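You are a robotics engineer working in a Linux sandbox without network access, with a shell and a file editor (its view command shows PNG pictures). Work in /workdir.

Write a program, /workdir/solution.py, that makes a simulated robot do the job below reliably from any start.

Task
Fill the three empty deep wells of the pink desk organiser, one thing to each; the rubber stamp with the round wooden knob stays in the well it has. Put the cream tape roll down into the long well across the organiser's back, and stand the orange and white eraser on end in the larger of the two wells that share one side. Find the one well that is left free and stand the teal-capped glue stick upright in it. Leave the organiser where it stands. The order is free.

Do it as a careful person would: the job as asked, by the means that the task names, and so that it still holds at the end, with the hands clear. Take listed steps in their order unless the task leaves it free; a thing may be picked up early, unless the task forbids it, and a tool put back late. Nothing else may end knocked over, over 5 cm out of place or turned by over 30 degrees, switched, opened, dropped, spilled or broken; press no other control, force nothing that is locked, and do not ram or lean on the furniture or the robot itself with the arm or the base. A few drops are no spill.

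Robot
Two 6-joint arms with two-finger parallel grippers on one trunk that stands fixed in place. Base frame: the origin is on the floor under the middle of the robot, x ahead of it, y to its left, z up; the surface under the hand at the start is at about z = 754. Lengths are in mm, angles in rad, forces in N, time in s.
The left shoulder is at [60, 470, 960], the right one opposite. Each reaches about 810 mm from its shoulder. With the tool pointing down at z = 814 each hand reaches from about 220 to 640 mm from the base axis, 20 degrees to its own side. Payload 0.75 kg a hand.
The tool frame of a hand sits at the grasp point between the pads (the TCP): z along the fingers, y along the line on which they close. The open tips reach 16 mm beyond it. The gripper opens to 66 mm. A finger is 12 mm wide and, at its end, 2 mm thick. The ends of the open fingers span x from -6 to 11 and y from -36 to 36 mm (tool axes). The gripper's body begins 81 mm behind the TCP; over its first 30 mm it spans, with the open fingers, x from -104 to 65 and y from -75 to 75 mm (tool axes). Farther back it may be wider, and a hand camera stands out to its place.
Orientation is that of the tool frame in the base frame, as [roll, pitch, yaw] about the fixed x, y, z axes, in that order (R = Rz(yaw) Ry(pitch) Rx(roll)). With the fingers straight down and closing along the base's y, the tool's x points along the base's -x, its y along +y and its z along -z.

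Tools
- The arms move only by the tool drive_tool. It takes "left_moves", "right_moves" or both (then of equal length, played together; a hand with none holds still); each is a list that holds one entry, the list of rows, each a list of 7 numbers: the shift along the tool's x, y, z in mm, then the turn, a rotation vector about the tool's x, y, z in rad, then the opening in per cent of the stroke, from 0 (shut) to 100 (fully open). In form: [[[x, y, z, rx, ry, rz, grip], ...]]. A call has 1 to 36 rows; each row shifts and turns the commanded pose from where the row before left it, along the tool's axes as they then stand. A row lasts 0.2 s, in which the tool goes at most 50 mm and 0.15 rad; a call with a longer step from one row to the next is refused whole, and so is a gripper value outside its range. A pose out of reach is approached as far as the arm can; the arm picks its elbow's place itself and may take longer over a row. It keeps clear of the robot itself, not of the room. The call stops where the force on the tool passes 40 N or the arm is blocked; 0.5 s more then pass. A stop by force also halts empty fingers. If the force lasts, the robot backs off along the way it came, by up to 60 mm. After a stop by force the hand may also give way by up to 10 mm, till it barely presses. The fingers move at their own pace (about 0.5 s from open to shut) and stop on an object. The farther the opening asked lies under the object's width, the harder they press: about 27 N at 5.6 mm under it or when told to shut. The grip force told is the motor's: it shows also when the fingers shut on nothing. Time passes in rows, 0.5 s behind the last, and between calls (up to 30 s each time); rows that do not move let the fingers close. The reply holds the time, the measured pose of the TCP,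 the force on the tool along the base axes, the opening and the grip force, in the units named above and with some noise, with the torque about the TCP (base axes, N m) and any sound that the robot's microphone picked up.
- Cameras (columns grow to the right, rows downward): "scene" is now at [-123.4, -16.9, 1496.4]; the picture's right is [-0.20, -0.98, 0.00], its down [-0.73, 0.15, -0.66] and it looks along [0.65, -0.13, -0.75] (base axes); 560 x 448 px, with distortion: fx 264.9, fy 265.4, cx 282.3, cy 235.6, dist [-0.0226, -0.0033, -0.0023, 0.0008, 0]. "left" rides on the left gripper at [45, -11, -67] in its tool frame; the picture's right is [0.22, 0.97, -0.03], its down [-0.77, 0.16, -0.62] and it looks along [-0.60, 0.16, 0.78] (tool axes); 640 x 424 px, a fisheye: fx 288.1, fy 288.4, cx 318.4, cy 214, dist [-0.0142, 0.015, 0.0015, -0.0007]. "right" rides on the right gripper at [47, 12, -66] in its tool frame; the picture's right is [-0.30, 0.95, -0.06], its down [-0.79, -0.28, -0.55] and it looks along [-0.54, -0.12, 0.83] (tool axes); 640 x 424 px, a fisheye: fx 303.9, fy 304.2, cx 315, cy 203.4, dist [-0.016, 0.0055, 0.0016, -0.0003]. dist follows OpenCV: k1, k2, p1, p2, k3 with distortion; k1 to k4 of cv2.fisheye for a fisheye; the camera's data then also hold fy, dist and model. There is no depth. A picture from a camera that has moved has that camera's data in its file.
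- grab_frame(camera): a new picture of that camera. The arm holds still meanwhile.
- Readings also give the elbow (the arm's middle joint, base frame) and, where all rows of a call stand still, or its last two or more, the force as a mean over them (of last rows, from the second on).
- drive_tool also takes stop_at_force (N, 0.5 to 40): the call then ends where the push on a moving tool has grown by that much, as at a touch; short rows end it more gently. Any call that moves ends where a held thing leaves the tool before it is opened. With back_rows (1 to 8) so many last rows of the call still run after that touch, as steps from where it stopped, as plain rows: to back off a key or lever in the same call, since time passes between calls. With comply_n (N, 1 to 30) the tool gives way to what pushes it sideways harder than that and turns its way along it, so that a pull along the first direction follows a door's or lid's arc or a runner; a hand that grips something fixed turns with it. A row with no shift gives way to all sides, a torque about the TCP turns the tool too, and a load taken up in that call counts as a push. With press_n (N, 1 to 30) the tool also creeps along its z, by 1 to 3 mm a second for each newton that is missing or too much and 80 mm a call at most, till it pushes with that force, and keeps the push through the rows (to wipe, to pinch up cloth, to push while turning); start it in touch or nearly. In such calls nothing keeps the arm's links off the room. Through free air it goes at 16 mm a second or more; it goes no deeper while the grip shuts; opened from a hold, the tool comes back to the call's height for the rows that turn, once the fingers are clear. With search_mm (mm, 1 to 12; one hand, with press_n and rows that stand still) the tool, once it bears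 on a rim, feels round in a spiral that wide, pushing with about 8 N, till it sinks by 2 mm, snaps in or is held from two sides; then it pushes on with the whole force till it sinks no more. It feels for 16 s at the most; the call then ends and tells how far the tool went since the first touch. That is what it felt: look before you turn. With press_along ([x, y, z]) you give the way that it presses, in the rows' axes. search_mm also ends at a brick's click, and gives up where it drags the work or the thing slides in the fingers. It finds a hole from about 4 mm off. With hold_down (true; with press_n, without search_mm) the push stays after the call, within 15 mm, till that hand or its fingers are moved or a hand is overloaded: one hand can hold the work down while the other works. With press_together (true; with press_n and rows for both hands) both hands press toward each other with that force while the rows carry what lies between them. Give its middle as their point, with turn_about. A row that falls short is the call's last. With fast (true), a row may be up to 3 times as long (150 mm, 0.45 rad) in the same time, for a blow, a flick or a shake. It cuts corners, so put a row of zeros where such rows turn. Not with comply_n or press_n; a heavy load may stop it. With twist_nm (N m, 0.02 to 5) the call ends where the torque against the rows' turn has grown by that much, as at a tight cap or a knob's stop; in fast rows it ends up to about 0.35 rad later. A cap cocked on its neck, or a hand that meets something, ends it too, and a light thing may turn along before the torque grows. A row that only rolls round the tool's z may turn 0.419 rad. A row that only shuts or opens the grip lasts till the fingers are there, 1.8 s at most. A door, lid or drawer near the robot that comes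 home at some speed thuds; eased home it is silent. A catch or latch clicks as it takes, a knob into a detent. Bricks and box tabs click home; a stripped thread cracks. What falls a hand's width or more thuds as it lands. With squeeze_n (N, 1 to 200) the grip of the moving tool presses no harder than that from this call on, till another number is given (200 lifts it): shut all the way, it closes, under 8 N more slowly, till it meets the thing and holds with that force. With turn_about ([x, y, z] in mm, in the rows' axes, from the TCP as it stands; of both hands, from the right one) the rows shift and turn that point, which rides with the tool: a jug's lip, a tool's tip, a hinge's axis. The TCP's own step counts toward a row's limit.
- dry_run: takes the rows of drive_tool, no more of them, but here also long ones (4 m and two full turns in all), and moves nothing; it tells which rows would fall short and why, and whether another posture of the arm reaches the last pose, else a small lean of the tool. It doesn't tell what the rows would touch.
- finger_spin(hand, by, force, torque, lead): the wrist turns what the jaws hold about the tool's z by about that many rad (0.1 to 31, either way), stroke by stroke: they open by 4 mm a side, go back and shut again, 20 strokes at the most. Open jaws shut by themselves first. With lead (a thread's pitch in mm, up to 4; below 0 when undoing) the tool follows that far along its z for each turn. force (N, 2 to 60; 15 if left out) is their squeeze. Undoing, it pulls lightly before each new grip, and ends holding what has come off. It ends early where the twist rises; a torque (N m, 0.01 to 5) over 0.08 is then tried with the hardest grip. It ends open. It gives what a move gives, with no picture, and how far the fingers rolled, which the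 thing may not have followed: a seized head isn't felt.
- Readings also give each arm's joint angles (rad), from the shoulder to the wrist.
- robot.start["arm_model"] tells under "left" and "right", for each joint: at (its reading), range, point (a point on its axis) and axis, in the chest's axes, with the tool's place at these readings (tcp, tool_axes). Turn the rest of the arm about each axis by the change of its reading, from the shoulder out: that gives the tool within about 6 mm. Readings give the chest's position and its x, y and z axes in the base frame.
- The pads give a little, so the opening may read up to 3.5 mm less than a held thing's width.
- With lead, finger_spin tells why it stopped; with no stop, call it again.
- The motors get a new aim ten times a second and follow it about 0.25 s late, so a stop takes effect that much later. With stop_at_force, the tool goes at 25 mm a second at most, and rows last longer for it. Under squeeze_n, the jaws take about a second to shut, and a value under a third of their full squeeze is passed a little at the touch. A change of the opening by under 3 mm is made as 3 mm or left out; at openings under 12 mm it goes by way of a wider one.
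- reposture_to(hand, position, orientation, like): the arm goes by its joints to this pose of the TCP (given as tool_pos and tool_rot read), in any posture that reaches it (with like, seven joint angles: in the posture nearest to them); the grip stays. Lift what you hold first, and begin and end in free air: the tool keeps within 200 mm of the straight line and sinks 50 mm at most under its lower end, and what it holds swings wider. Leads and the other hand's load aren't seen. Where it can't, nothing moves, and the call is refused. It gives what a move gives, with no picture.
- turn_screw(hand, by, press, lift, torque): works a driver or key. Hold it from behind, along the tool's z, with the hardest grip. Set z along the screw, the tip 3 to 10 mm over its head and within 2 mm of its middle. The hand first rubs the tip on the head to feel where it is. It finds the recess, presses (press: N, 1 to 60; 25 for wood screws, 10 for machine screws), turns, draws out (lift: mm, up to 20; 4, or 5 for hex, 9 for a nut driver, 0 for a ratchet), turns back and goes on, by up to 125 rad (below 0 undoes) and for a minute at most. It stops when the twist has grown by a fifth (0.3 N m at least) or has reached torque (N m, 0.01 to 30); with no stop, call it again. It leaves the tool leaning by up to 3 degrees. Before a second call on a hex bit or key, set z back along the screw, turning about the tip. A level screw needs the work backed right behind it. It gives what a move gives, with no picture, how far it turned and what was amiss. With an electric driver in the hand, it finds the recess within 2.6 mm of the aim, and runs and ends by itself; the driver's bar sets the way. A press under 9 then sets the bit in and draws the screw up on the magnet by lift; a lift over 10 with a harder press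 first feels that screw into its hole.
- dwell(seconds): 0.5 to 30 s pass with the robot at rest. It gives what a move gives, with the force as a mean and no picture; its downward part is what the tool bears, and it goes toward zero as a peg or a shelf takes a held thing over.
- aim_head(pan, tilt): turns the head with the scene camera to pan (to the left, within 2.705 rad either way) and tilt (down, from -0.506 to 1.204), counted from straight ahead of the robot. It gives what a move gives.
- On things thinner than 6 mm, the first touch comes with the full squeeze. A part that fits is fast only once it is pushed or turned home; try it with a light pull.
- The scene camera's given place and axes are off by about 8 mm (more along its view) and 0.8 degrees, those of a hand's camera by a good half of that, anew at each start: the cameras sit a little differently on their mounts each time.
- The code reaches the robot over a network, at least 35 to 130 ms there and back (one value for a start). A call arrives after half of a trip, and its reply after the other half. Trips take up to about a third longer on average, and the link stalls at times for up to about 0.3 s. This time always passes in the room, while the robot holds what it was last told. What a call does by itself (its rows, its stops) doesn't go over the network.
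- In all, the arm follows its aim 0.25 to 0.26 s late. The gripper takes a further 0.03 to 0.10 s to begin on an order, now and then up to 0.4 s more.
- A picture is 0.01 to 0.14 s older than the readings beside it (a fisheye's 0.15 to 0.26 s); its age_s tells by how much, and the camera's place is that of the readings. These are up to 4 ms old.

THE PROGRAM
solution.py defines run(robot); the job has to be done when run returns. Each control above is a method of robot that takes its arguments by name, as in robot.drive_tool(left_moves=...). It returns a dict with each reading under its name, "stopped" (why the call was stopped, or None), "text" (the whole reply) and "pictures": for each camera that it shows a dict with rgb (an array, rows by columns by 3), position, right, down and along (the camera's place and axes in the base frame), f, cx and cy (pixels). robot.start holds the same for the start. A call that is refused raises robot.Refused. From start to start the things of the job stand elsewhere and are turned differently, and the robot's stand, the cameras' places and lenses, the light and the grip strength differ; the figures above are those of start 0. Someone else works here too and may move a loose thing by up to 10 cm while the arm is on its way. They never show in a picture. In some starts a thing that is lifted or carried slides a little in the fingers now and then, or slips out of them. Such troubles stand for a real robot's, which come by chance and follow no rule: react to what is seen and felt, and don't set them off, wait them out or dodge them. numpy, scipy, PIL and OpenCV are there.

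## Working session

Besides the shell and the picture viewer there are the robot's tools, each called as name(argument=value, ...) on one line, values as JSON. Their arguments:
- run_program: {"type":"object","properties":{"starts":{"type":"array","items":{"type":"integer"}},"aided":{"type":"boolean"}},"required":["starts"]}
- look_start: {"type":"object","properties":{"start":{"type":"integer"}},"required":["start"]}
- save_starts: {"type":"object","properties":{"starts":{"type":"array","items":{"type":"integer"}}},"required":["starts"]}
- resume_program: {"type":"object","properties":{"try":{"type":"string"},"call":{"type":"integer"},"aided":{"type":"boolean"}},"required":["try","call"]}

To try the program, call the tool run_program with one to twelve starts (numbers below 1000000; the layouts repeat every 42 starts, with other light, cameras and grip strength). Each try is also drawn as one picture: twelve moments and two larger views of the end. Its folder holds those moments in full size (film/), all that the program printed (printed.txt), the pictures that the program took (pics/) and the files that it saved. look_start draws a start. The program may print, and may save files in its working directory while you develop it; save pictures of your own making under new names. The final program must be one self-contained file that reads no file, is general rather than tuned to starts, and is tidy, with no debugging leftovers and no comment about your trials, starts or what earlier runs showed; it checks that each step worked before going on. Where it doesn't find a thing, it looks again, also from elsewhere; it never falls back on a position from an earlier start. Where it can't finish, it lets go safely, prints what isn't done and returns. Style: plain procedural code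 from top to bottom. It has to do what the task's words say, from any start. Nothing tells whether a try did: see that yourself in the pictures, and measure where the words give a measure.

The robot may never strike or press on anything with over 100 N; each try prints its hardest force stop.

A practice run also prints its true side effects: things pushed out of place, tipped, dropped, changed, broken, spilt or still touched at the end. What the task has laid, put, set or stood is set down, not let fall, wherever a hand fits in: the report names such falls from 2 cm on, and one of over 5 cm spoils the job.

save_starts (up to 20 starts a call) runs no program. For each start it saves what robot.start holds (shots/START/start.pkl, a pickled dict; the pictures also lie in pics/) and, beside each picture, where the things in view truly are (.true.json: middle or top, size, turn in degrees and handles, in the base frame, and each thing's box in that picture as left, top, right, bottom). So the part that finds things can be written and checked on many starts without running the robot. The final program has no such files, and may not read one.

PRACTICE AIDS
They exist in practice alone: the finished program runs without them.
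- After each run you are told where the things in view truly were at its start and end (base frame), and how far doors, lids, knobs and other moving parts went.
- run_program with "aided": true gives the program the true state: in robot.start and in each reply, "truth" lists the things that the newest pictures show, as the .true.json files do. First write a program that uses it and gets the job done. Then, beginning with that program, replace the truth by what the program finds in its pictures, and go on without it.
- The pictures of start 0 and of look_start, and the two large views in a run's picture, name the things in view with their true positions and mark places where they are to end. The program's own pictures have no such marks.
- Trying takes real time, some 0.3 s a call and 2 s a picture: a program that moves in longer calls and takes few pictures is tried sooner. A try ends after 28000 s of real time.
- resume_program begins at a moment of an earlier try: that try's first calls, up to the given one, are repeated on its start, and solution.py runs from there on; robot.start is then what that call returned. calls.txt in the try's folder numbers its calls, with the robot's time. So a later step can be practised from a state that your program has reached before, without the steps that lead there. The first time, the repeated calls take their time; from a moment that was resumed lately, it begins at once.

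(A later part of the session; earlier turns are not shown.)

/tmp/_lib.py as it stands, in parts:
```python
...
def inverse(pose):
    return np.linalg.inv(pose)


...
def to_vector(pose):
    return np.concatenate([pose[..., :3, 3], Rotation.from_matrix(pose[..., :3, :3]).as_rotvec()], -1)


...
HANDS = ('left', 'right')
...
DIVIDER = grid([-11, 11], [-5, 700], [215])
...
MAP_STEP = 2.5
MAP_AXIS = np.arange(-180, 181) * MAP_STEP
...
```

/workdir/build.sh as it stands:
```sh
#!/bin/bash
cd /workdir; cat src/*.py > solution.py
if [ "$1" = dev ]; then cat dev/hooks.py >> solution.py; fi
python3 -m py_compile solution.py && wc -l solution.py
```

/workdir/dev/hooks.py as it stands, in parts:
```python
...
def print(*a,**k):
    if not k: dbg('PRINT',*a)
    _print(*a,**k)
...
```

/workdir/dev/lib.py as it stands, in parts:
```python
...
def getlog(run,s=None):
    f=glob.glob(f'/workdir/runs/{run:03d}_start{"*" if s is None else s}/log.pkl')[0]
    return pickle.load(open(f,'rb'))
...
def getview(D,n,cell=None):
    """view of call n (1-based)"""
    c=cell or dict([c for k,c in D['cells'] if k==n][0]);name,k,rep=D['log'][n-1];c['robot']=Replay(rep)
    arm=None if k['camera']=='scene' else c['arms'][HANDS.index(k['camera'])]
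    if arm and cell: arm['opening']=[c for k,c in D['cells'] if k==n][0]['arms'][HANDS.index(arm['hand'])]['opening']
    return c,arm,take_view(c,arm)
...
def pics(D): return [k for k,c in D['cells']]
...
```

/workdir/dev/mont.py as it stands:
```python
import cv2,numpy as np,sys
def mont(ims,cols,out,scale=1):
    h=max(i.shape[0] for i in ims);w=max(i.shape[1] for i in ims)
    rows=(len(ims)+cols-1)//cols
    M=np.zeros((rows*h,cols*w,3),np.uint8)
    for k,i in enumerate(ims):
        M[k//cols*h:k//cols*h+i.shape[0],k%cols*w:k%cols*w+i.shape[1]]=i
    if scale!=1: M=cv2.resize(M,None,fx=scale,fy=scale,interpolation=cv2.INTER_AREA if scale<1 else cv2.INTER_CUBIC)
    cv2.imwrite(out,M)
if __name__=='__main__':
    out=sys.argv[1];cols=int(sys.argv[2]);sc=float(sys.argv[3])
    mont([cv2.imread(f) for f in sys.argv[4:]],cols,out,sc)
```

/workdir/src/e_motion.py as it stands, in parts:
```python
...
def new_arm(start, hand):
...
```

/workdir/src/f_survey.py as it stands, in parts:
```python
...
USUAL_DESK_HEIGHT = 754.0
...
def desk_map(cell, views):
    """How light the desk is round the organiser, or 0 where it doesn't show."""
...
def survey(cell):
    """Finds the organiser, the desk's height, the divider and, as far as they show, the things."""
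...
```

run_program(starts=[1000,1001,1002,1003,1004,1005,1006,1007,1008,1009,1010,1011])

```text
start 1000: the program ran to its end; ended at 398 s after 178 calls; force stops 0; side effects: none; picture: runs/022_start1000/film.png
truly, at the start (base frame, mm): tape roll middle [319.0, 185.0, 765.0], turned 22.0 degrees; glue stick middle [396.0, 265.0, 805.0], turned -13.0 degrees; pink organiser small well top [425.0, 210.0, 761.0], turned -96.0 degrees; eraser middle [265.0, 49.0, 763.0], turned 0.0 degrees; rubber stamp middle [441.0, 61.0, 800.0], turned -6.0 degrees; upper drawer of the pink organiser middle [437.0, 135.0, 813.0], slid to 0.0 (shut 0.0, open 72.0); desk organiser middle [470.0, 132.0, 807.0], turned -96.0 degrees; lower drawer of the pink organiser middle [437.0, 135.0, 774.0], slid to 0.0 (shut 0.0, open 72.0)
truly, at the end (base frame, mm): tape roll middle [526.0, 172.0, 786.0], turned -21.0 degrees; pink organiser long well top [518.0, 127.0, 761.0], turned -96.0 degrees; glue stick middle [427.0, 210.0, 809.0], turned 40.0 degrees; pink organiser small well top [426.0, 211.0, 761.0], turned -96.0 degrees; eraser middle [473.0, 205.0, 792.0], turned 159.0 degrees
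truly, parts that move: upper drawer of the pink organiser slides from 0 (shut) to 72 (open) mm: 0 at the start, 0 to 0 on the way, 0 at the end; lower drawer of the pink organiser slides from 0 (shut) to 72 (open) mm: 0 at the start, 0 to 0 on the way, 0 at the end
Setback: the tape roll has moved.

start 1001: the program ran to its end; ended at 467 s after 194 calls; force stops 0; side effects: none; picture: runs/022_start1001/film.png
truly, at the start (base frame, mm): tape roll middle [274.0, 102.0, 749.0], turned 60.0 degrees; glue stick middle [238.0, 200.0, 789.0], turned -119.0 degrees; pink organiser small well top [479.0, 70.0, 745.0], turned -108.0 degrees; eraser middle [318.0, -195.0, 747.0], turned 19.0 degrees; upper drawer of the pink organiser middle [474.0, -6.0, 797.0], slid to 0.0 (shut 0.0, open 72.0); rubber stamp middle [462.0, -78.0, 784.0], turned -18.0 degrees; lower drawer of the pink organiser middle [474.0, -6.0, 758.0], slid to 0.0 (shut 0.0, open 72.0); desk organiser middle [506.0, -16.0, 791.0], turned -108.0 degrees
truly, at the end (base frame, mm): tape roll middle [547.0, -52.0, 770.0], turned -124.0 degrees; glue stick middle [481.0, 72.0, 793.0], turned -152.0 degrees; pink organiser small well top [481.0, 72.0, 745.0], turned -109.0 degrees; eraser middle [525.0, 56.0, 776.0], turned 155.0 degrees
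truly, parts that move: upper drawer of the pink organiser slides from 0 (shut) to 72 (open) mm: 0 at the start, 0 to 0 on the way, 0 at the end; lower drawer of the pink organiser slides from 0 (shut) to 72 (open) mm: 0 at the start, 0 to 0 on the way, 0 at the end
Setback: the eraser has moved.

start 1002: the program ran to its end; ended at 417 s after 173 calls; force stops 0; side effects: none; picture: runs/022_start1002/film.png
truly, at the start (base frame, mm): tape roll middle [386.0, -13.0, 749.0], turned 74.0 degrees; glue stick middle [439.0, 196.0, 789.0], turned -42.0 degrees; pink organiser small well top [436.0, 74.0, 745.0], turned -76.0 degrees; eraser middle [326.0, -267.0, 747.0], turned -141.0 degrees; upper drawer of the pink organiser middle [471.0, 7.0, 797.0], slid to 0.0 (shut 0.0, open 72.0); desk organiser middle [504.0, 15.0, 791.0], turned -76.0 degrees; rubber stamp middle [500.0, -61.0, 784.0], turned 14.0 degrees; lower drawer of the pink organiser middle [471.0, 7.0, 757.0], slid to 0.0 (shut 0.0, open 72.0); printed sheet middle [600.0, -239.0, 742.0], its own corners [[449.0, -137.0, 741.0], [453.0, -347.0, 743.0], [750.0, -339.0, 750.0], [746.0, -130.0, 741.0]], 100% lying open
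truly, at the end (base frame, mm): tape roll middle [550.0, 43.0, 770.0], turned -73.0 degrees; pink organiser long well top [550.0, 27.0, 745.0], turned -76.0 degrees; glue stick middle [435.0, 74.0, 793.0], turned -33.0 degrees; pink organiser small well top [435.0, 74.0, 745.0], turned -76.0 degrees; eraser middle [483.0, 85.0, 776.0], turned 3.0 degrees
truly, parts that move: upper drawer of the pink organiser slides from 0 (shut) to 72 (open) mm: 0 at the start, 0 to 0 on the way, 0 at the end; lower drawer of the pink organiser slides from 0 (shut) to 72 (open) mm: 0 at the start, 0 to 0 on the way, 0 at the end

start 1003: the program ran to its end; ended at 504 s after 208 calls; force stops 5, the hardest at 44 N; side effects: none; picture: runs/022_start1003/film.png
truly, at the start (base frame, mm): tape roll middle [393.0, 70.0, 760.0], turned -2.0 degrees; glue stick middle [408.0, 260.0, 800.0], turned -4.0 degrees; pink organiser small well top [466.0, 216.0, 756.0], turned -91.0 degrees; eraser middle [254.0, -129.0, 758.0], turned -103.0 degrees; rubber stamp middle [494.0, 69.0, 795.0], turned -1.0 degrees; upper drawer of the pink organiser middle [483.0, 143.0, 808.0], slid to 0.0 (shut 0.0, open 72.0); lower drawer of the pink organiser middle [483.0, 143.0, 768.0], slid to 0.0 (shut 0.0, open 72.0); desk organiser middle [517.0, 142.0, 802.0], turned -91.0 degrees
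truly, at the end (base frame, mm): tape roll middle [568.0, 188.0, 781.0], turned 84.0 degrees; pink organiser long well top [566.0, 142.0, 756.0], turned -91.0 degrees; glue stick middle [467.0, 217.0, 804.0], turned -169.0 degrees; pink organiser small well top [467.0, 217.0, 756.0], turned -91.0 degrees; eraser middle [514.0, 215.0, 787.0], turned -16.0 degrees
truly, parts that move: upper drawer of the pink organiser slides from 0 (shut) to 72 (open) mm: 0 at the start, 0 to 0 on the way, 0 at the end; lower drawer of the pink organiser slides from 0 (shut) to 72 (open) mm: 0 at the start, 0 to 0 on the way, 0 at the end
Setback: the left arm has no free way.
Setback: the tape roll slid in the fingers.
Setback: the eraser has moved.

start 1004: the program ran to its end; ended at 428 s after 180 calls; force stops 0; side effects: none; picture: runs/022_start1004/film.png
truly, at the start (base frame, mm): tape roll middle [370.0, 65.0, 757.0], turned 41.0 degrees; glue stick middle [253.0, 132.0, 797.0], turned -31.0 degrees; pink organiser small well top [512.0, 147.0, 753.0], turned -113.0 degrees; eraser middle [237.0, -14.0, 755.0], turned 119.0 degrees; rubber stamp middle [481.0, 0.0, 792.0], turned -23.0 degrees; upper drawer of the pink organiser middle [500.0, 72.0, 805.0], slid to 0.0 (shut 0.0, open 72.0); desk organiser middle [531.0, 58.0, 799.0], turned -113.0 degrees; lower drawer of the pink organiser middle [500.0, 72.0, 765.0], slid to 0.0 (shut 0.0, open 72.0)
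truly, at the end (base frame, mm): tape roll middle [557.0, -9.0, 778.0], turned 95.0 degrees; pink organiser long well top [575.0, 37.0, 753.0], turned -113.0 degrees; glue stick middle [513.0, 145.0, 801.0], turned -179.0 degrees; pink organiser small well top [512.0, 145.0, 753.0], turned -113.0 degrees; eraser middle [564.0, 131.0, 784.0], turned -28.0 degrees
truly, parts that move: upper drawer of the pink organiser slides from 0 (shut) to 72 (open) mm: 0 at the start, 0 to 0 on the way, 0 at the end; lower drawer of the pink organiser slides from 0 (shut) to 72 (open) mm: 0 at the start, 0 to 0 on the way, 0 at the end

start 1005: the program ran to its end; ended at 962 s after 446 calls; force stops 0; side effects: none; picture: runs/022_start1005/film.png
truly, at the start (base frame, mm): tape roll middle [239.0, -11.0, 767.0], turned -105.0 degrees; glue stick middle [263.0, 165.0, 807.0], turned -36.0 degrees; pink organiser small well top [384.0, 151.0, 763.0], turned -107.0 degrees; eraser middle [278.0, -155.0, 765.0], turned -123.0 degrees; rubber stamp middle [370.0, 2.0, 802.0], turned -17.0 degrees; upper drawer of the pink organiser middle [381.0, 75.0, 815.0], slid to 0.0 (shut 0.0, open 72.0); desk organiser middle [413.0, 65.0, 809.0], turned -107.0 degrees; lower drawer of the pink organiser middle [381.0, 75.0, 776.0], slid to 0.0 (shut 0.0, open 72.0); printed sheet middle [608.0, -220.0, 760.0], its own corners [[453.0, -125.0, 759.0], [466.0, -334.0, 761.0], [762.0, -315.0, 768.0], [749.0, -107.0, 759.0]], 100% lying open
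truly, at the end (base frame, mm): tape roll middle [483.0, 87.0, 788.0], turned -106.0 degrees; glue stick middle [387.0, 148.0, 811.0], turned -55.0 degrees; pink organiser small well top [384.0, 151.0, 763.0], turned -107.0 degrees; eraser middle [343.0, -163.0, 765.0], turned -46.0 degrees
truly, parts that move: upper drawer of the pink organiser slides from 0 (shut) to 72 (open) mm: 0 at the start, 0 to 0 on the way, 0 at the end; lower drawer of the pink organiser slides from 0 (shut) to 72 (open) mm: 0 at the start, 0 to 0 on the way, 0 at the end
Setback: the tape roll is not where it was.
Setback: the left arm has no free way.
Setback: the left arm has no free way.
Setback: the left arm has no free way.
Setback: the left arm has no free way.
Setback: the left arm has no free way.
Setback: the left arm has no free way.
Setback: the left arm has no free way.
Setback: the left arm has no free way.
Setback: the left arm has no free way.
Setback: the left arm has no free way.
Setback: the left arm has no free way.
Setback: the left arm has no free way.
Setback: the left arm has no free way.
Setback: the left arm has no free way.
Setback: the left arm has no free way.
Setback: the left arm has no free way.
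Setback: the left arm has no free way.
Setback: the left arm has no free way.
Setback: the left arm has no free way.
Setback: the left arm has no free way.
Setback: the left arm has no free way.
Setback: the left arm has no free way.
Setback: the left arm has no free way.
Setback: the left arm has no free way.
Setback: the left arm has no free way.
Setback: the left arm has no free way.
Setback: the left arm has no free way.
Not done: the eraser is not in its well.

start 1006: the program ran to its end; ended at 343 s after 141 calls; force stops 0; side effects: none; picture: runs/022_start1006/film.png
truly, at the start (base frame, mm): tape roll middle [308.0, -14.0, 751.0], turned 2.0 degrees; glue stick middle [329.0, 153.0, 791.0], turned -160.0 degrees; pink organiser small well top [461.0, 187.0, 747.0], turned -101.0 degrees; eraser middle [288.0, -178.0, 748.0], turned 84.0 degrees; upper drawer of the pink organiser middle [465.0, 112.0, 799.0], slid to 0.0 (shut 0.0, open 72.0); rubber stamp middle [462.0, 38.0, 786.0], turned -11.0 degrees; desk organiser middle [498.0, 105.0, 793.0], turned -101.0 degrees; lower drawer of the pink organiser middle [465.0, 112.0, 759.0], slid to 0.0 (shut 0.0, open 72.0); printed sheet middle [594.0, -245.0, 743.0], its own corners [[441.0, -147.0, 743.0], [450.0, -357.0, 744.0], [746.0, -343.0, 751.0], [737.0, -134.0, 743.0]], 100% lying open
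truly, at the end (base frame, mm): tape roll middle [548.0, 107.0, 771.0], turned -102.0 degrees; pink organiser long well top [544.0, 97.0, 747.0], turned -102.0 degrees; glue stick middle [461.0, 192.0, 795.0], turned -170.0 degrees; pink organiser small well top [461.0, 190.0, 747.0], turned -102.0 degrees; eraser middle [507.0, 179.0, 778.0], turned 157.0 degrees
truly, parts that move: upper drawer of the pink organiser slides from 0 (shut) to 72 (open) mm: 0 at the start, 0 to 0 on the way, 0 at the end; lower drawer of the pink organiser slides from 0 (shut) to 72 (open) mm: 0 at the start, 0 to 0 on the way, 0 at the end

start 1007: the program ran to its end; ended at 511 s after 228 calls; force stops 0; side effects: none; picture: runs/022_start1007/film.png
truly, at the start (base frame, mm): tape roll middle [460.0, -52.0, 762.0], turned 70.0 degrees; glue stick middle [332.0, 119.0, 803.0], turned 41.0 degrees; pink organiser small well top [543.0, 66.0, 758.0], turned -98.0 degrees; eraser middle [410.0, -148.0, 760.0], turned -142.0 degrees; rubber stamp middle [554.0, -83.0, 797.0], turned -8.0 degrees; upper drawer of the pink organiser middle [552.0, -9.0, 810.0], slid to 0.0 (shut 0.0, open 72.0); lower drawer of the pink organiser middle [552.0, -9.0, 771.0], slid to 0.0 (shut 0.0, open 72.0); desk organiser middle [585.0, -14.0, 804.0], turned -98.0 degrees
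truly, at the end (base frame, mm): tape roll middle [623.0, -45.0, 783.0], turned -72.0 degrees; glue stick middle [541.0, 66.0, 807.0], turned 23.0 degrees; pink organiser small well top [543.0, 70.0, 758.0], turned -98.0 degrees; eraser middle [594.0, 56.0, 789.0], turned 170.0 degrees; pink organiser square well top [590.0, 63.0, 758.0], turned -98.0 degrees
truly, parts that move: upper drawer of the pink organiser slides from 0 (shut) to 72 (open) mm: 0 at the start, 0 to 0 on the way, 0 at the end; lower drawer of the pink organiser slides from 0 (shut) to 72 (open) mm: 0 at the start, 0 to 0 on the way, 0 at the end
Setback: the glue stick slid in the fingers.
Setback: the eraser slipped out of the fingers.

start 1008: the program ran to its end; ended at 430 s after 187 calls; force stops 0; side effects: none; picture: runs/022_start1008/film.png
truly, at the start (base frame, mm): tape roll middle [286.0, 107.0, 762.0], turned 156.0 degrees; glue stick middle [446.0, 67.0, 802.0], turned -37.0 degrees; pink organiser small well top [522.0, 134.0, 758.0], turned -95.0 degrees; eraser middle [441.0, -141.0, 760.0], turned -117.0 degrees; upper drawer of the pink organiser middle [535.0, 59.0, 810.0], slid to 0.0 (shut 0.0, open 72.0); rubber stamp middle [540.0, -14.0, 797.0], turned -5.0 degrees; lower drawer of the pink organiser middle [535.0, 59.0, 770.0], slid to 0.0 (shut 0.0, open 72.0); desk organiser middle [568.0, 56.0, 804.0], turned -95.0 degrees
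truly, at the end (base frame, mm): tape roll middle [623.0, 91.0, 784.0], turned 99.0 degrees; glue stick middle [521.0, 134.0, 806.0], turned -46.0 degrees; pink organiser small well top [521.0, 136.0, 758.0], turned -95.0 degrees; eraser middle [567.0, 130.0, 789.0], turned 162.0 degrees
truly, parts that move: upper drawer of the pink organiser slides from 0 (shut) to 72 (open) mm: 0 at the start, 0 to 0 on the way, 0 at the end; lower drawer of the pink organiser slides from 0 (shut) to 72 (open) mm: 0 at the start, 0 to 0 on the way, 0 at the end
Setback: the tape roll slid in the fingers.
Setback: the eraser slipped out of the fingers.
Setback: the eraser slipped out of the fingers.
Setback: the eraser slid in the fingers.

start 1009: the program ran to its end; ended at 444 s after 186 calls; force stops 0; side effects: none; picture: runs/022_start1009/film.png
truly, at the start (base frame, mm): tape roll middle [352.0, 74.0, 764.0], turned 18.0 degrees; glue stick middle [320.0, 284.0, 804.0], turned 86.0 degrees; pink organiser small well top [441.0, 236.0, 760.0], turned -80.0 degrees; eraser middle [443.0, -49.0, 762.0], turned -91.0 degrees; printed sheet middle [579.0, -648.0, 756.0], its own corners [[419.0, -562.0, 756.0], [444.0, -770.0, 756.0], [739.0, -734.0, 756.0], [714.0, -526.0, 756.0]], 100% lying open; upper drawer of the pink organiser middle [473.0, 167.0, 812.0], slid to 0.0 (shut 0.0, open 72.0); desk organiser middle [506.0, 173.0, 806.0], turned -80.0 degrees; lower drawer of the pink organiser middle [473.0, 167.0, 772.0], slid to 0.0 (shut 0.0, open 72.0); printed sheet middle [739.0, -503.0, 756.0], its own corners [[579.0, -417.0, 756.0], [604.0, -625.0, 757.0], [899.0, -589.0, 763.0], [874.0, -381.0, 756.0]], 100% lying open
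truly, at the end (base frame, mm): tape roll middle [548.0, 228.0, 785.0], turned 100.0 degrees; pink organiser long well top [554.0, 183.0, 760.0], turned -79.0 degrees; glue stick middle [442.0, 237.0, 808.0], turned 13.0 degrees; pink organiser small well top [441.0, 237.0, 760.0], turned -79.0 degrees; eraser middle [489.0, 244.0, 791.0], turned 176.0 degrees; upper drawer of the pink organiser middle [474.0, 168.0, 812.0], slid to 0.0 (shut 0.0, open 72.0)
truly, parts that move: upper drawer of the pink organiser slides from 0 (shut) to 72 (open) mm: 0 at the start, 0 to 0 on the way, 0 at the end; lower drawer of the pink organiser slides from 0 (shut) to 72 (open) mm: 0 at the start, 0 to 0 on the way, 0 at the end
Setback: the eraser slipped out of the fingers.

start 1010: the program ran to its end; ended at 431 s after 182 calls; force stops 0; side effects: none; picture: runs/022_start1010/film.png
truly, at the start (base frame, mm): tape roll middle [384.0, 68.0, 750.0], turned 173.0 degrees; glue stick middle [330.0, 84.0, 790.0], turned -112.0 degrees; pink organiser small well top [501.0, 89.0, 746.0], turned -97.0 degrees; eraser middle [400.0, -180.0, 748.0], turned 94.0 degrees; rubber stamp middle [515.0, -60.0, 785.0], turned -7.0 degrees; upper drawer of the pink organiser middle [512.0, 14.0, 798.0], slid to 0.0 (shut 0.0, open 72.0); lower drawer of the pink organiser middle [512.0, 14.0, 758.0], slid to 0.0 (shut 0.0, open 72.0); desk organiser middle [545.0, 11.0, 792.0], turned -97.0 degrees
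truly, at the end (base frame, mm): tape roll middle [593.0, -43.0, 771.0], turned -92.0 degrees; pink organiser long well top [593.0, 7.0, 746.0], turned -97.0 degrees; glue stick middle [500.0, 93.0, 794.0], turned -128.0 degrees; pink organiser small well top [501.0, 92.0, 746.0], turned -97.0 degrees; eraser middle [545.0, 85.0, 777.0], turned -9.0 degrees
truly, parts that move: upper drawer of the pink organiser slides from 0 (shut) to 72 (open) mm: 0 at the start, 0 to 0 on the way, 0 at the end; lower drawer of the pink organiser slides from 0 (shut) to 72 (open) mm: 0 at the start, 0 to 0 on the way, 0 at the end
Setback: the tape roll has moved.

start 1011: the program ran to its end; ended at 669 s after 319 calls; force stops 94, the hardest at 72 N; side effects: none; picture: runs/022_start1011/film.png
truly, at the start (base frame, mm): tape roll middle [335.0, -47.0, 752.0], turned 19.0 degrees; glue stick middle [374.0, 73.0, 793.0], turned 126.0 degrees; pink organiser small well top [522.0, 191.0, 748.0], turned -66.0 degrees; eraser middle [455.0, -220.0, 750.0], turned 125.0 degrees; upper drawer of the pink organiser middle [570.0, 132.0, 801.0], slid to 0.0 (shut 0.0, open 72.0); rubber stamp middle [610.0, 70.0, 787.0], turned 24.0 degrees; lower drawer of the pink organiser middle [570.0, 132.0, 761.0], slid to 0.0 (shut 0.0, open 72.0); desk organiser middle [600.0, 146.0, 794.0], turned -66.0 degrees
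truly, at the end (base frame, mm): tape roll middle [352.0, 207.0, 769.0], turned -1.0 degrees; glue stick middle [522.0, 191.0, 797.0], turned 146.0 degrees; pink organiser small well top [520.0, 191.0, 748.0], turned -65.0 degrees; pink organiser square well top [563.0, 211.0, 748.0], turned -65.0 degrees
truly, parts that move: upper drawer of the pink organiser slides from 0 (shut) to 72 (open) mm: 0 at the start, 0 to 0 on the way, 0 at the end; lower drawer of the pink organiser slides from 0 (shut) to 72 (open) mm: 0 at the start, 0 to 0 on the way, 0 at the end
Setback: the tape roll has moved.
Setback: the left arm has no free way.
Setback: the left arm has no free way.
Setback: the left arm has no free way.
Setback: the left arm has no free way.
Setback: the left arm has no free way.
Setback: the left arm has no free way.
Setback: the left arm has no free way.
Setback: the left hand is held back.
Setback: the left arm has no free way.
Setback: the left arm has no free way.
Setback: the left hand is held back.
Setback: the left arm has no free way.
Setback: the left arm has no free way.
Setback: the left arm has no free way.
Setback: the left arm has no free way.
Setback: the left arm has no free way.
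Setback: the left arm has no free way.
Setback: the left arm has no free way.
Setback: the left arm has no free way.
Setback: the left arm has no free way.
Setback: the left arm has no free way.
Setback: the left arm has no free way.
Setback: the left arm has no free way.
Setback: the left arm has no free way.
Setback: the tape roll is not where it was.
Setback: the left arm has no free way.
Setback: the left arm has no free way.
Setback: the left arm has no free way.
Setback: the left arm has no free way.
Setback: the left arm has no free way.
Setback: the left arm has no free way.
Setback: the left arm has no free way.
Setback: the left arm has no free way.
Setback: the left arm has no free way.
Not done: the tape roll is not in its well.
```

```bash
cd /workdir && bash build.sh dev && ls runs/022_start1011 && sed -n 1,5p runs/022_start1011/calls.txt | cut -c1-300 && grep -n -i stop runs/022_start1011/calls.txt | head -5 | cut -c1-300
```

```text
1758 solution.py
calls.txt
film
film.png
pics
printed.txt
solution.py
1 3.2 s drive_tool
2 7.2 s drive_tool
3 8.2 s aim_head
4 8.3 s grab_frame
5 13.2 s drive_tool
```

run_program(starts=[1003,1005,1011], aided=true)

```text
start 1003: the program ran to its end; ended at 386 s after 163 calls; force stops 0; side effects: none; picture: runs/023_start1003/film.png
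truly, at the start (base frame, mm): tape roll middle [393.0, 70.0, 760.0], turned -2.0 degrees; glue stick middle [408.0, 260.0, 800.0], turned -4.0 degrees; pink organiser small well top [466.0, 216.0, 756.0], turned -91.0 degrees; eraser middle [254.0, -129.0, 758.0], turned -103.0 degrees; rubber stamp middle [494.0, 69.0, 795.0], turned -1.0 degrees; upper drawer of the pink organiser middle [483.0, 143.0, 808.0], slid to 0.0 (shut 0.0, open 72.0); lower drawer of the pink organiser middle [483.0, 143.0, 768.0], slid to 0.0 (shut 0.0, open 72.0); desk organiser middle [517.0, 142.0, 802.0], turned -91.0 degrees
truly, at the end (base frame, mm): tape roll middle [578.0, 188.0, 781.0], turned 95.0 degrees; pink organiser long well top [565.0, 141.0, 756.0], turned -91.0 degrees; glue stick middle [464.0, 216.0, 804.0], turned -9.0 degrees; pink organiser small well top [466.0, 216.0, 756.0], turned -91.0 degrees; eraser middle [513.0, 211.0, 787.0], turned -16.0 degrees
truly, parts that move: upper drawer of the pink organiser slides from 0 (shut) to 72 (open) mm: 0 at the start, 0 to 0 on the way, 0 at the end; lower drawer of the pink organiser slides from 0 (shut) to 72 (open) mm: 0 at the start, 0 to 0 on the way, 0 at the end
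Setback: the tape roll slid in the fingers.

start 1005: the program ran to its end; ended at 911 s after 425 calls; force stops 0; side effects: none; picture: runs/023_start1005/film.png
truly, at the start (base frame, mm): tape roll middle [239.0, -11.0, 767.0], turned -105.0 degrees; glue stick middle [263.0, 165.0, 807.0], turned -36.0 degrees; pink organiser small well top [384.0, 151.0, 763.0], turned -107.0 degrees; eraser middle [278.0, -155.0, 765.0], turned -123.0 degrees; rubber stamp middle [370.0, 2.0, 802.0], turned -17.0 degrees; upper drawer of the pink organiser middle [381.0, 75.0, 815.0], slid to 0.0 (shut 0.0, open 72.0); desk organiser middle [413.0, 65.0, 809.0], turned -107.0 degrees; lower drawer of the pink organiser middle [381.0, 75.0, 776.0], slid to 0.0 (shut 0.0, open 72.0); printed sheet middle [608.0, -220.0, 760.0], its own corners [[453.0, -125.0, 759.0], [466.0, -334.0, 761.0], [762.0, -315.0, 768.0], [749.0, -107.0, 759.0]], 100% lying open
truly, at the end (base frame, mm): tape roll middle [477.0, 97.0, 789.0], turned -160.0 degrees; glue stick middle [385.0, 154.0, 811.0], turned -50.0 degrees; pink organiser small well top [384.0, 152.0, 763.0], turned -107.0 degrees; eraser middle [338.0, -165.0, 765.0], turned -44.0 degrees
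truly, parts that move: upper drawer of the pink organiser slides from 0 (shut) to 72 (open) mm: 0 at the start, 0 to 0 on the way, 0 at the end; lower drawer of the pink organiser slides from 0 (shut) to 72 (open) mm: 0 at the start, 0 to 0 on the way, 0 at the end
Setback: the left arm has no free way.
Setback: the left arm has no free way.
Setback: the left arm has no free way.
Setback: the left arm has no free way.
Setback: the left arm has no free way.
Setback: the left arm has no free way.
Setback: the left arm has no free way.
Setback: the left arm has no free way.
Setback: the left arm has no free way.
Setback: the left arm has no free way.
Setback: the left arm has no free way.
Setback: the left arm has no free way.
Setback: the left arm has no free way.
Setback: the left arm has no free way.
Setback: the left arm has no free way.
Setback: the left arm has no free way.
Setback: the left arm has no free way.
Setback: the left arm has no free way.
Setback: the left arm has no free way.
Setback: the left arm has no free way.
Setback: the left arm has no free way.
Setback: the left arm has no free way.
Setback: the left arm has no free way.
Setback: the left arm has no free way.
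Setback: the left arm has no free way.
Setback: the left arm has no free way.
Setback: the left arm has no free way.
Not done: the eraser is not in its well.

start 1011: the program ran to its end; ended at 398 s after 173 calls; force stops 0; side effects: none; picture: runs/023_start1011/film.png
truly, at the start (base frame, mm): tape roll middle [335.0, -47.0, 752.0], turned 19.0 degrees; glue stick middle [374.0, 73.0, 793.0], turned 126.0 degrees; pink organiser small well top [522.0, 191.0, 748.0], turned -66.0 degrees; eraser middle [455.0, -220.0, 750.0], turned 125.0 degrees; upper drawer of the pink organiser middle [570.0, 132.0, 801.0], slid to 0.0 (shut 0.0, open 72.0); rubber stamp middle [610.0, 70.0, 787.0], turned 24.0 degrees; lower drawer of the pink organiser middle [570.0, 132.0, 761.0], slid to 0.0 (shut 0.0, open 72.0); desk organiser middle [600.0, 146.0, 794.0], turned -66.0 degrees
truly, at the end (base frame, mm): tape roll middle [638.0, 184.0, 773.0], turned -47.0 degrees; glue stick middle [523.0, 192.0, 797.0], turned 146.0 degrees; pink organiser small well top [523.0, 193.0, 748.0], turned -66.0 degrees; eraser middle [568.0, 211.0, 779.0], turned 13.0 degrees
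truly, parts that move: upper drawer of the pink organiser slides from 0 (shut) to 72 (open) mm: 0 at the start, 0 to 0 on the way, 0 at the end; lower drawer of the pink organiser slides from 0 (shut) to 72 (open) mm: 0 at the start, 0 to 0 on the way, 0 at the end
```

View /workdir/runs/022_start1011/film.png

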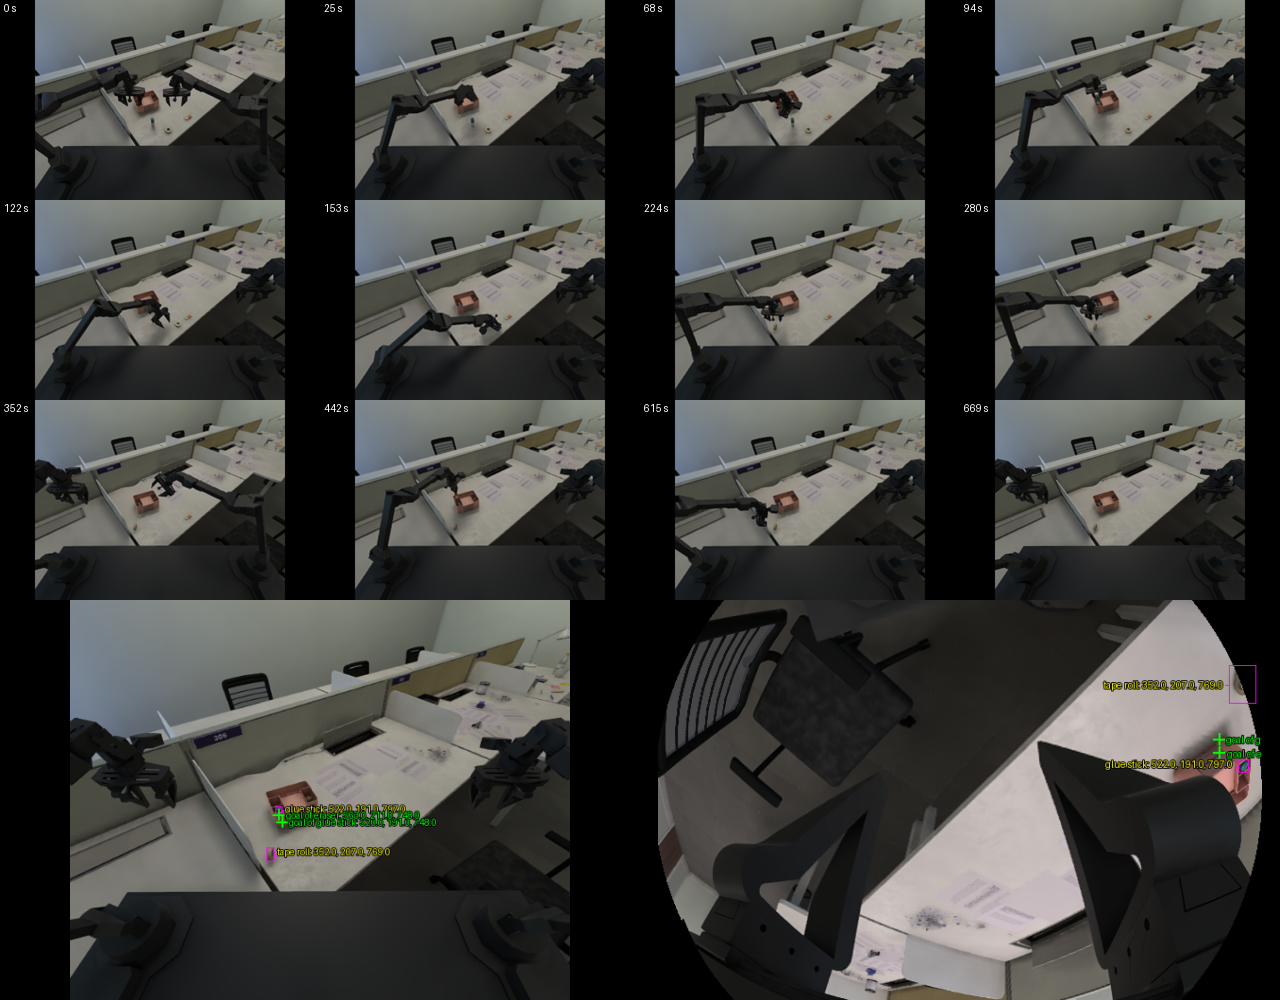

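```bash
cd /workdir && ls runs/022_start1011/pics | grep png | head -24 | tr '\n' ' '; cat runs/022_start1011/pics/000_left.json | tr -d ' \n'; echo; cat runs/022_start1011/pics/004_scene.json | tr -d ' \n'; echo; cat dev/lib.py; grep divider runs/023_*/debug.txt; grep -c "NO DIVIDER" runs/0{13,14,15,16,17,18,19,20}_*/debug.txt | grep -v ":0"
```

```text
000_left.png 000_right.png 000_scene.png 005_scene.png 007_left.png 012_left.png 014_left.png 019_left.png 021_left.png 024_left.png 028_left.png 030_left.png 033_left.png 035_left.png 039_left.png 043_left.png 047_left.png 051_left.png 055_left.png 064_left.png 067_left.png 072_left.png 074_left.png 077_left.png {"position":[260.2,151.9,1137.2],"right":[-0.1626,0.9865,0.0207],"down":[0.8131,0.1221,0.5692],"along":[0.559,0.1094,-0.8219],"f":288.4,"cx":330.7,"cy":220.0,"fy":288.7,"dist":[-0.0253,0.0119,0.0044,-0.002],"model":"fisheye","age_s":0.232}

import glob,pickle,sys,time
_src=''.join(open(f).read() for f in sorted(glob.glob('/workdir/src/[a-y]_*.py')))
open('/tmp/_lib.py','w').write(_src);exec(compile(_src,'/tmp/_lib.py','exec'))
np.set_printoptions(suppress=True,linewidth=200)
from tr import truth,start,starts,org_pose
from mont import mont
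from vis import draw
def getlog(run,s=None):
    f=glob.glob(f'/workdir/runs/{run:03d}_start{"*" if s is None else s}/log.pkl')[0]
    return pickle.load(open(f,'rb'))
class Replay:
    def __init__(s,rep): s.rep=rep
    def __getattr__(s,n): return lambda **k:s.rep
def getview(D,n,cell=None):
    """view of call n (1-based)"""
    c=cell or dict([c for k,c in D['cells'] if k==n][0]);name,k,rep=D['log'][n-1];c['robot']=Replay(rep)
    arm=None if k['camera']=='scene' else c['arms'][HANDS.index(k['camera'])]
    if arm and cell: arm['opening']=[c for k,c in D['cells'] if k==n][0]['arms'][HANDS.index(arm['hand'])]['opening']
    return c,arm,take_view(c,arm)
def pic(D,n): return D['log'][n-1][2]['pictures'][D['log'][n-1][1]['camera']]
def pics(D): return [k for k,c in D['cells']]
def cmds(D):
    """per drive call: n, hand, command joints, read joints, reply"""
    P={h:read_pose(D['start'],h) for h in HANDS};out=[]
    for n,(name,k,rep) in enumerate(D['log'],1):
        if name!='drive_tool': continue
        h='left' if 'left_moves' in k else 'right';Q=[nominal_joints(h,P[h])]
        for row in k[h+'_moves'][0]: P[h]=P[h]@from_vector(row[:6]);Q.append(nominal_joints(h,P[h]))
        out.append((n,h,np.array(Q),nominal_joints(h,read_pose(rep,h)),rep))
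        if rep['stopped']: P[h]=read_pose(rep,h)
    return out
def trace(r,s,a,b):
    for n,h,Q,q,rep in cmds(getlog(r,s)):
        if a<=n<=b: print(n,h,len(Q)-1,'q',q.round(3),'lag',((q-Q[-1])*1000).round(0),'F',rep[h+'_force'],rep['stopped'] or '')
runs/023_start1003/debug.txt:[4] divider [-166.9  -71.5] 0.5
runs/023_start1003/debug.txt:[20] divider [-168.1  -71. ] -0.5
runs/023_start1003/debug.txt:[24] divider [-167.5  -62.5] 0.0
runs/023_start1005/debug.txt:[4] divider [-277.9  -50.9] 18.0
runs/023_start1005/debug.txt:[20] divider [-274.4  -52.5] 17.5
runs/023_start1005/debug.txt:[24] divider [-271.8  -51.7] 17.0
runs/023_start1011/debug.txt:[4] divider [-189.5 -228.3] 20.5
runs/023_start1011/debug.txt:[21] divider [-213.5 -212.3] 15.5
runs/023_start1011/debug.txt:[25] divider [-212.8 -220.1] 15.0
runs/020_start232/debug.txt:2cat: runs/022_start1011/pics/004_scene.json: No such file or directory
```

```bash
cd /workdir && grep -n -E "eraser|path|spot cost|PRINT" runs/023_start1005/debug.txt | cut -c1-200 | head -32
```

```text
3:[4] seen eraser [ 287.9 -152.1  759.8] up [0. 1. 0.] yaw -34 vs truth [-0.6 -0.2 -0.2] 0.4s
10:[24] seen eraser [ 274.7 -150.1  764.8] up [0. 1. 0.] yaw -34 vs truth [ 0.4  1.4 -0.2] 0.4s
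22:[38] spot cost 19 [341.1 256.5 807.5] lean 0
50:[64] spot cost 58 [302.9 268.1 767. ] lean 5
70:[88] spot cost 42 [302.9 268.1 784. ] lean -55
90:[109] spot cost 36 [302.9 268.1 784. ] lean 20
108:[147] seen eraser [ 278.6 -155.2  764.7] up [-0.  1.  0.] yaw -33 vs truth [ 0.1 -1.3 -0.2] 0.3s
109:[147] plan take eraser right lean 0 2.3s
119:[157] spot cost 38 [ 339.3 -161.1  764.7] lean 0
129:[167] seen eraser [ 339.6 -160.5  764.7] up [-0.  1.  0.] yaw 45 vs truth [ 0.1  1.3 -0.2] 0.2s
130:[167] plan take eraser left lean -35 0.7s
131:[170] seen eraser [ 341.3 -163.2  764.7] up [0. 1. 0.] yaw 46 vs truth [ 1.8 -1.3 -0.2] 0.4s
132:[170] plan take eraser left lean -35 0.7s
142:[180] spot cost 22 [302.9 268.1 789.9] lean 55
143:[180] way in eraser cost 508 lean 55 drop 72 at [-73.6  -4.9 106.6]
144:[180] path NONE 0.2s
145:[180] path NONE 0.2s
146:[180] path NONE 0.2s
147:[180] PRINT Setback: the left arm has no free way.
151:[182] spot cost 22 [302.9 268.1 789.9] lean 55
152:[182] way in eraser cost 508 lean 55 drop 72 at [-73.6  -4.9 106.6]
153:[182] path NONE 0.2s
154:[182] path NONE 0.2s
155:[182] path NONE 0.2s
156:[182] PRINT Setback: the left arm has no free way.
159:[183] spot cost 22 [302.9 268.1 789.9] lean 55
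160:[183] way in eraser cost 508 lean 55 drop 72 at [-73.6  -4.9 106.6]
161:[183] path NONE 0.2s
162:[183] path NONE 0.2s
163:[183] path NONE 0.2s
164:[183] PRINT Setback: the left arm has no free way.
167:[184] spot cost 22 [302.9 268.1 789.9] lean 55
```

```bash
cd /workdir/dev && export OMP_NUM_THREADS=1 && cat > resurvey.py <<'E'
"""replays the survey from the pictures of an (unaided) run"""
import lib,json
from lib import *
def load(f):
    p=json.load(open(f[:-4]+'.json'));p['rgb']=cv2.imread(f)[...,::-1].copy();return p
def resurvey(folder,start):
    fs=sorted(glob.glob(folder+'/pics/*.png'))[3:];it=iter(fs)
    class R:
        def __init__(s): s.start=start
        def grab_frame(s,camera):
            f=next(it);assert camera in f,(camera,f);return {'pictures':{camera:load(f)}}
        def aim_head(s,**k): pass
    cell = {'robot': R(), 'arms': [new_arm(start, hand) for hand in HANDS], 'desk': USUAL_DESK_HEIGHT,
            'head error': np.zeros(3), 'things': {}, 'well costs': {}, 'chance': np.random.default_rng(0)}
    def tv(cell,arm,j,t=0): arm['joints']=j
    lib.travel=tv;maps=[];nd=lib.note_desk
    def nd2(cell,views):
        nd(cell,views);v=to_vector(inverse(cell['organiser'])@cell['divider']) if 'divider' in cell else None
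        print('divider',v[:2],np.degrees(v[5]));maps.append((desk_map(cell,views),v,list(views)))
    lib.note_desk=nd2;survey(cell);lib.note_desk=nd
    return cell,maps
def drawmap(m,v):
    im=cv2.cvtColor(np.clip(m*200,0,255).astype(np.uint8),cv2.COLOR_GRAY2BGR)
    if v is not None:
        p=v[:2];q=p+300*np.array([-np.sin(v[5]),np.cos(v[5])]);px=lambda p:tuple(((p-MAP_AXIS[0])/MAP_STEP)[::-1].round().astype(int).tolist())
        cv2.line(im,px(p),px(q),(0,0,255),1)
    return im
if __name__=='__main__':
    rows=[]
    for s in (1011,1003):
        cell,maps=resurvey(f'/workdir/runs/022_start{s}',getlog(23,s)['start'])
        rows.append(np.hstack([drawmap(m,v) for m,v,_ in maps]+[drawmap(desk_map(cell,[w]),None) for w in maps[-1][2][1:]]))
    cv2.imwrite('/tmp/maps.png',np.vstack(rows))
E
python resurvey.py
```

```text
divider [-189.5375     -228.33754859] 20.5
divider [-215.45602622 -210.02369096] 15.999999999999996
divider [-273.54862894  -46.92970921] 17.5
divider [-166.88276463  -71.45902931] 0.5
divider [-167.5  -72.5] 6.137347916955508e-17
divider [-165.  305.] 6.137347916955508e-17
```

View /tmp/maps.png

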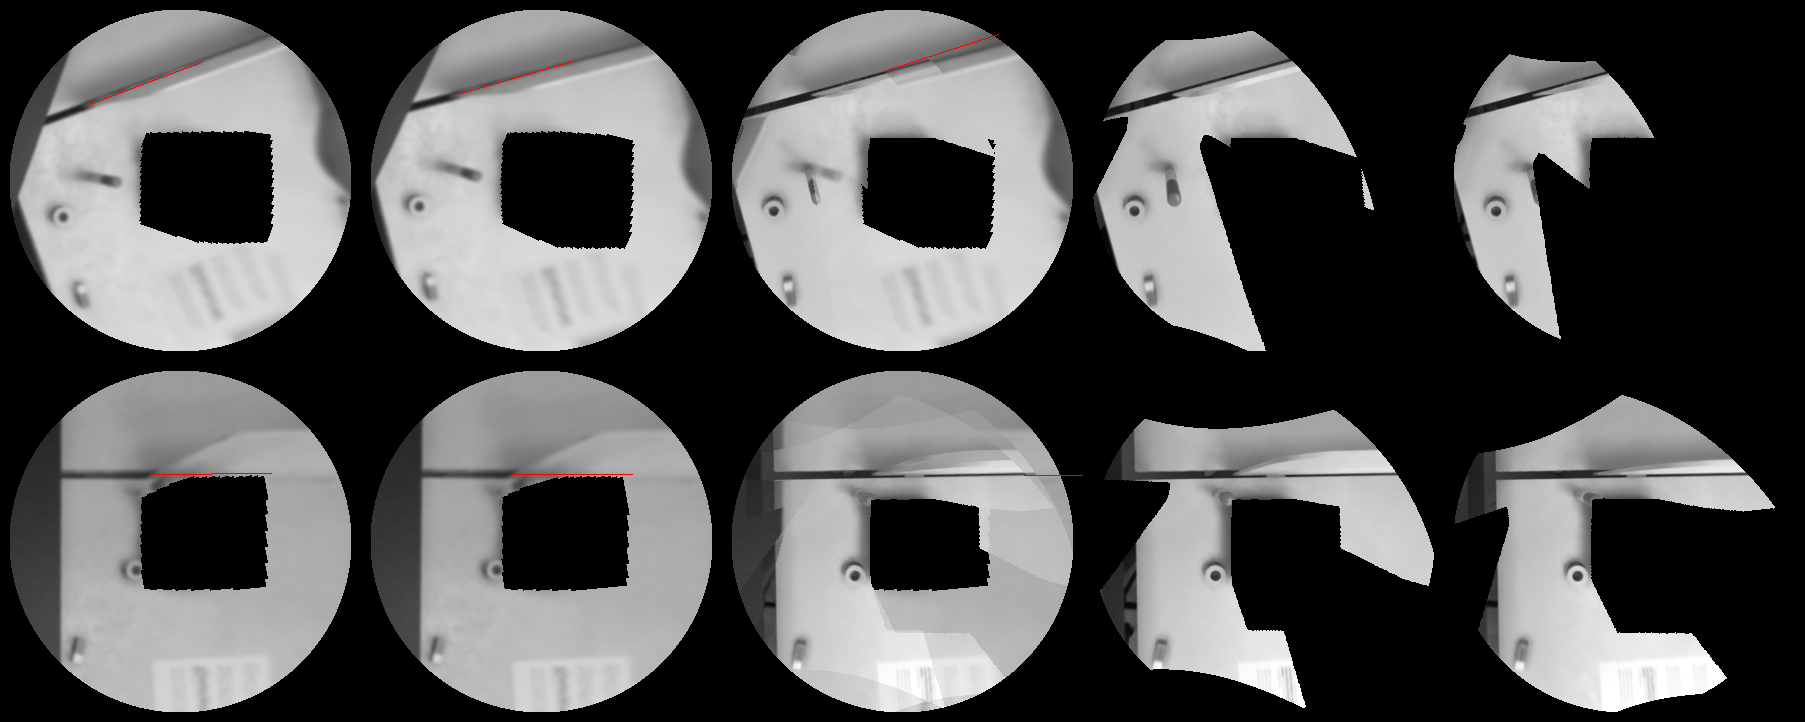

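```bash
cd /workdir/dev && export OMP_NUM_THREADS=1 && cat > divdata.py <<'E'
from resurvey import *
out={}
def entry(cell,views):
    O=cell['organiser']
    return {'maps':[desk_map(cell,[w]) for w in views],'eyes':[(inverse(O)@w['camera'])[:3,3] for w in views],'O':O,'div':to_vector(inverse(O)@cell['divider']) if 'divider' in cell else None}
for f in sorted(glob.glob('/workdir/runs/0*/log.pkl')):
    r=int(f.split('/')[3][:3]);s=int(f.split('start')[1].split('/')[0])
    if r<13 or r==21: continue
    D=pickle.load(open(f,'rb'));txt=open(f.replace('log.pkl','debug.txt')).read()
    import re
    ns=[int(x) for x in re.findall(r'\[(\d+)\] (?:divider|NO DIV)',txt)]
    ks=pics(D);after=[c for k,c in D['cells'] if k>ns[-1]][0];last=dict([c for k,c in D['cells'] if k<=ns[-1]][-1])
    cell=last if len(ns)>2 else dict(after)
    if 'divider' in after: cell['divider']=after['divider']
    hc=dict([c for k,c in D['cells'] if k==ns[0]][0]);hc['head error']=cell['head error'];hc['organiser']=cell['organiser']
    views=[getview(D,ns[0],hc)[2]]
    if len(ns)>2: views+=[getview(D,k)[2] for k in ks if ns[1]<k<=ns[2]]
    out[(s%42,r,s)]=entry(cell,views)
for s in (1011,1003):
    cell,maps=resurvey(f'/workdir/runs/022_start{s}',getlog(23,s)['start']);out[(s%42,22,s)]=entry(cell,maps[-1][2])
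pickle.dump(out,open('/tmp/div.pkl','wb'))
import itertools
for l,g in itertools.groupby(sorted(out),lambda k:k[0]):
    print(l,' | '.join('%d/%d %s'%(k[1],k[2],'-' if out[k]['div'] is None else '%.0f %.0f %.1f'%(*out[k]['div'][:2],np.degrees(out[k]['div'][5]))) for k in g))
E
time python divdata.py
```

```text
divider [-189.5375     -228.33754859] 20.5
divider [-215.45602622 -210.02369096] 15.999999999999996
divider [-273.54862894  -46.92970921] 17.5
divider [-166.88276463  -71.45902931] 0.5
divider [-167.5  -72.5] 6.137347916955508e-17
divider [-165.  305.] 6.137347916955508e-17
0 16/84 -235 -74 4.0 | 17/210 -232 -78 4.5
1 18/211 -180 -51 -4.5
2 13/2 -193 -63 1.5 | 18/212 -193 -60 1.5
3 18/213 -213 -215 14.5 | 22/1011 -274 -47 17.5 | 23/1011 -213 -220 15.0
4 13/4 -192 -49 -6.5 | 18/214 -191 -46 -6.5
5 13/5 -279 -37 2.0 | 18/215 -274 -42 1.5
6 18/216 -274 8 -8.0
7 14/7 -296 44 -18.0 | 18/217 -293 37 -18.5
8 18/218 -256 79 -14.5
9 14/9 -222 -188 16.0 | 16/51 -220 -188 15.5 | 18/219 -221 -189 15.0
10 14/10 -339 -23 -5.5 | 17/10 -337 -22 -6.0 | 18/220 -338 -21 -5.0 | 20/220 -338 -21 -5.0
11 14/11 -273 57 -17.0 | 18/221 -273 55 -17.0
12 16/96 -202 -207 18.5 | 18/222 -205 -208 18.5
13 14/13 -268 2 -2.5 | 19/223 -268 4 -2.5
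14 14/14 -136 -97 11.5 | 19/224 -132 -105 11.0
15 14/15 -321 -7 -10.0 | 19/225 -326 -17 -8.5
16 14/16 -183 -77 1.5 | 19/226 -183 -82 1.5
17 14/17 -244 98 -18.0 | 19/227 -244 98 -18.0
18 20/228 -138 -97 9.5
19 14/19 -307 -71 2.5 | 20/229 -307 -71 2.5
20 15/20 -258 43 -16.0 | 20/230 -259 40 -16.0
21 15/21 -169 -100 16.5 | 20/231 -170 -98 16.0
22 13/22 -162 18 -3.0 | 20/232 -
23 16/107 -301 -104 -7.5 | 20/233 -302 -109 -6.5
24 13/24 -189 20 -6.0 | 20/234 -197 -43 -5.0
25 15/25 -174 -117 16.5 | 20/235 -169 -119 16.0
26 20/236 -278 -14 6.5
27 13/69 -216 -141 18.5 | 16/111 -214 -143 18.0 | 20/237 -215 -141 17.5
28 15/28 -210 -121 15.5 | 20/238 -210 -121 15.5
29 16/113 -137 -70 3.0
30 15/30 -277 -16 -20.0
31 15/31 -152 -109 20.0
32 15/32 -149 -47 -2.0
33 15/33 -268 33 -5.5 | 17/201 -268 31 -5.5
34 15/34 -224 -89 8.5 | 17/202 -222 -89 8.5
35 15/35 -287 -144 15.0 | 17/203 -289 -147 15.5
36 15/36 -317 33 -15.0 | 17/204 -317 33 -15.0
37 15/37 -171 -69 1.5 | 17/205 -166 -75 1.0 | 22/1003 -165 305 0.0 | 23/1003 -168 -62 0.0
38 16/38 -163 -40 18.0 | 17/38 -163 -40 18.0 | 17/206 -144 -113 19.0
39 16/39 -279 -48 18.0 | 17/207 -276 -50 18.0 | 23/1005 -272 -52 17.0
40 16/40 -216 -13 10.0 | 17/208 -202 -100 11.0
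41 16/41 -253 -119 6.5 | 17/209 -253 -118 5.0
real	0m20.815s
user	0m18.671s
sys	0m2.317s
```

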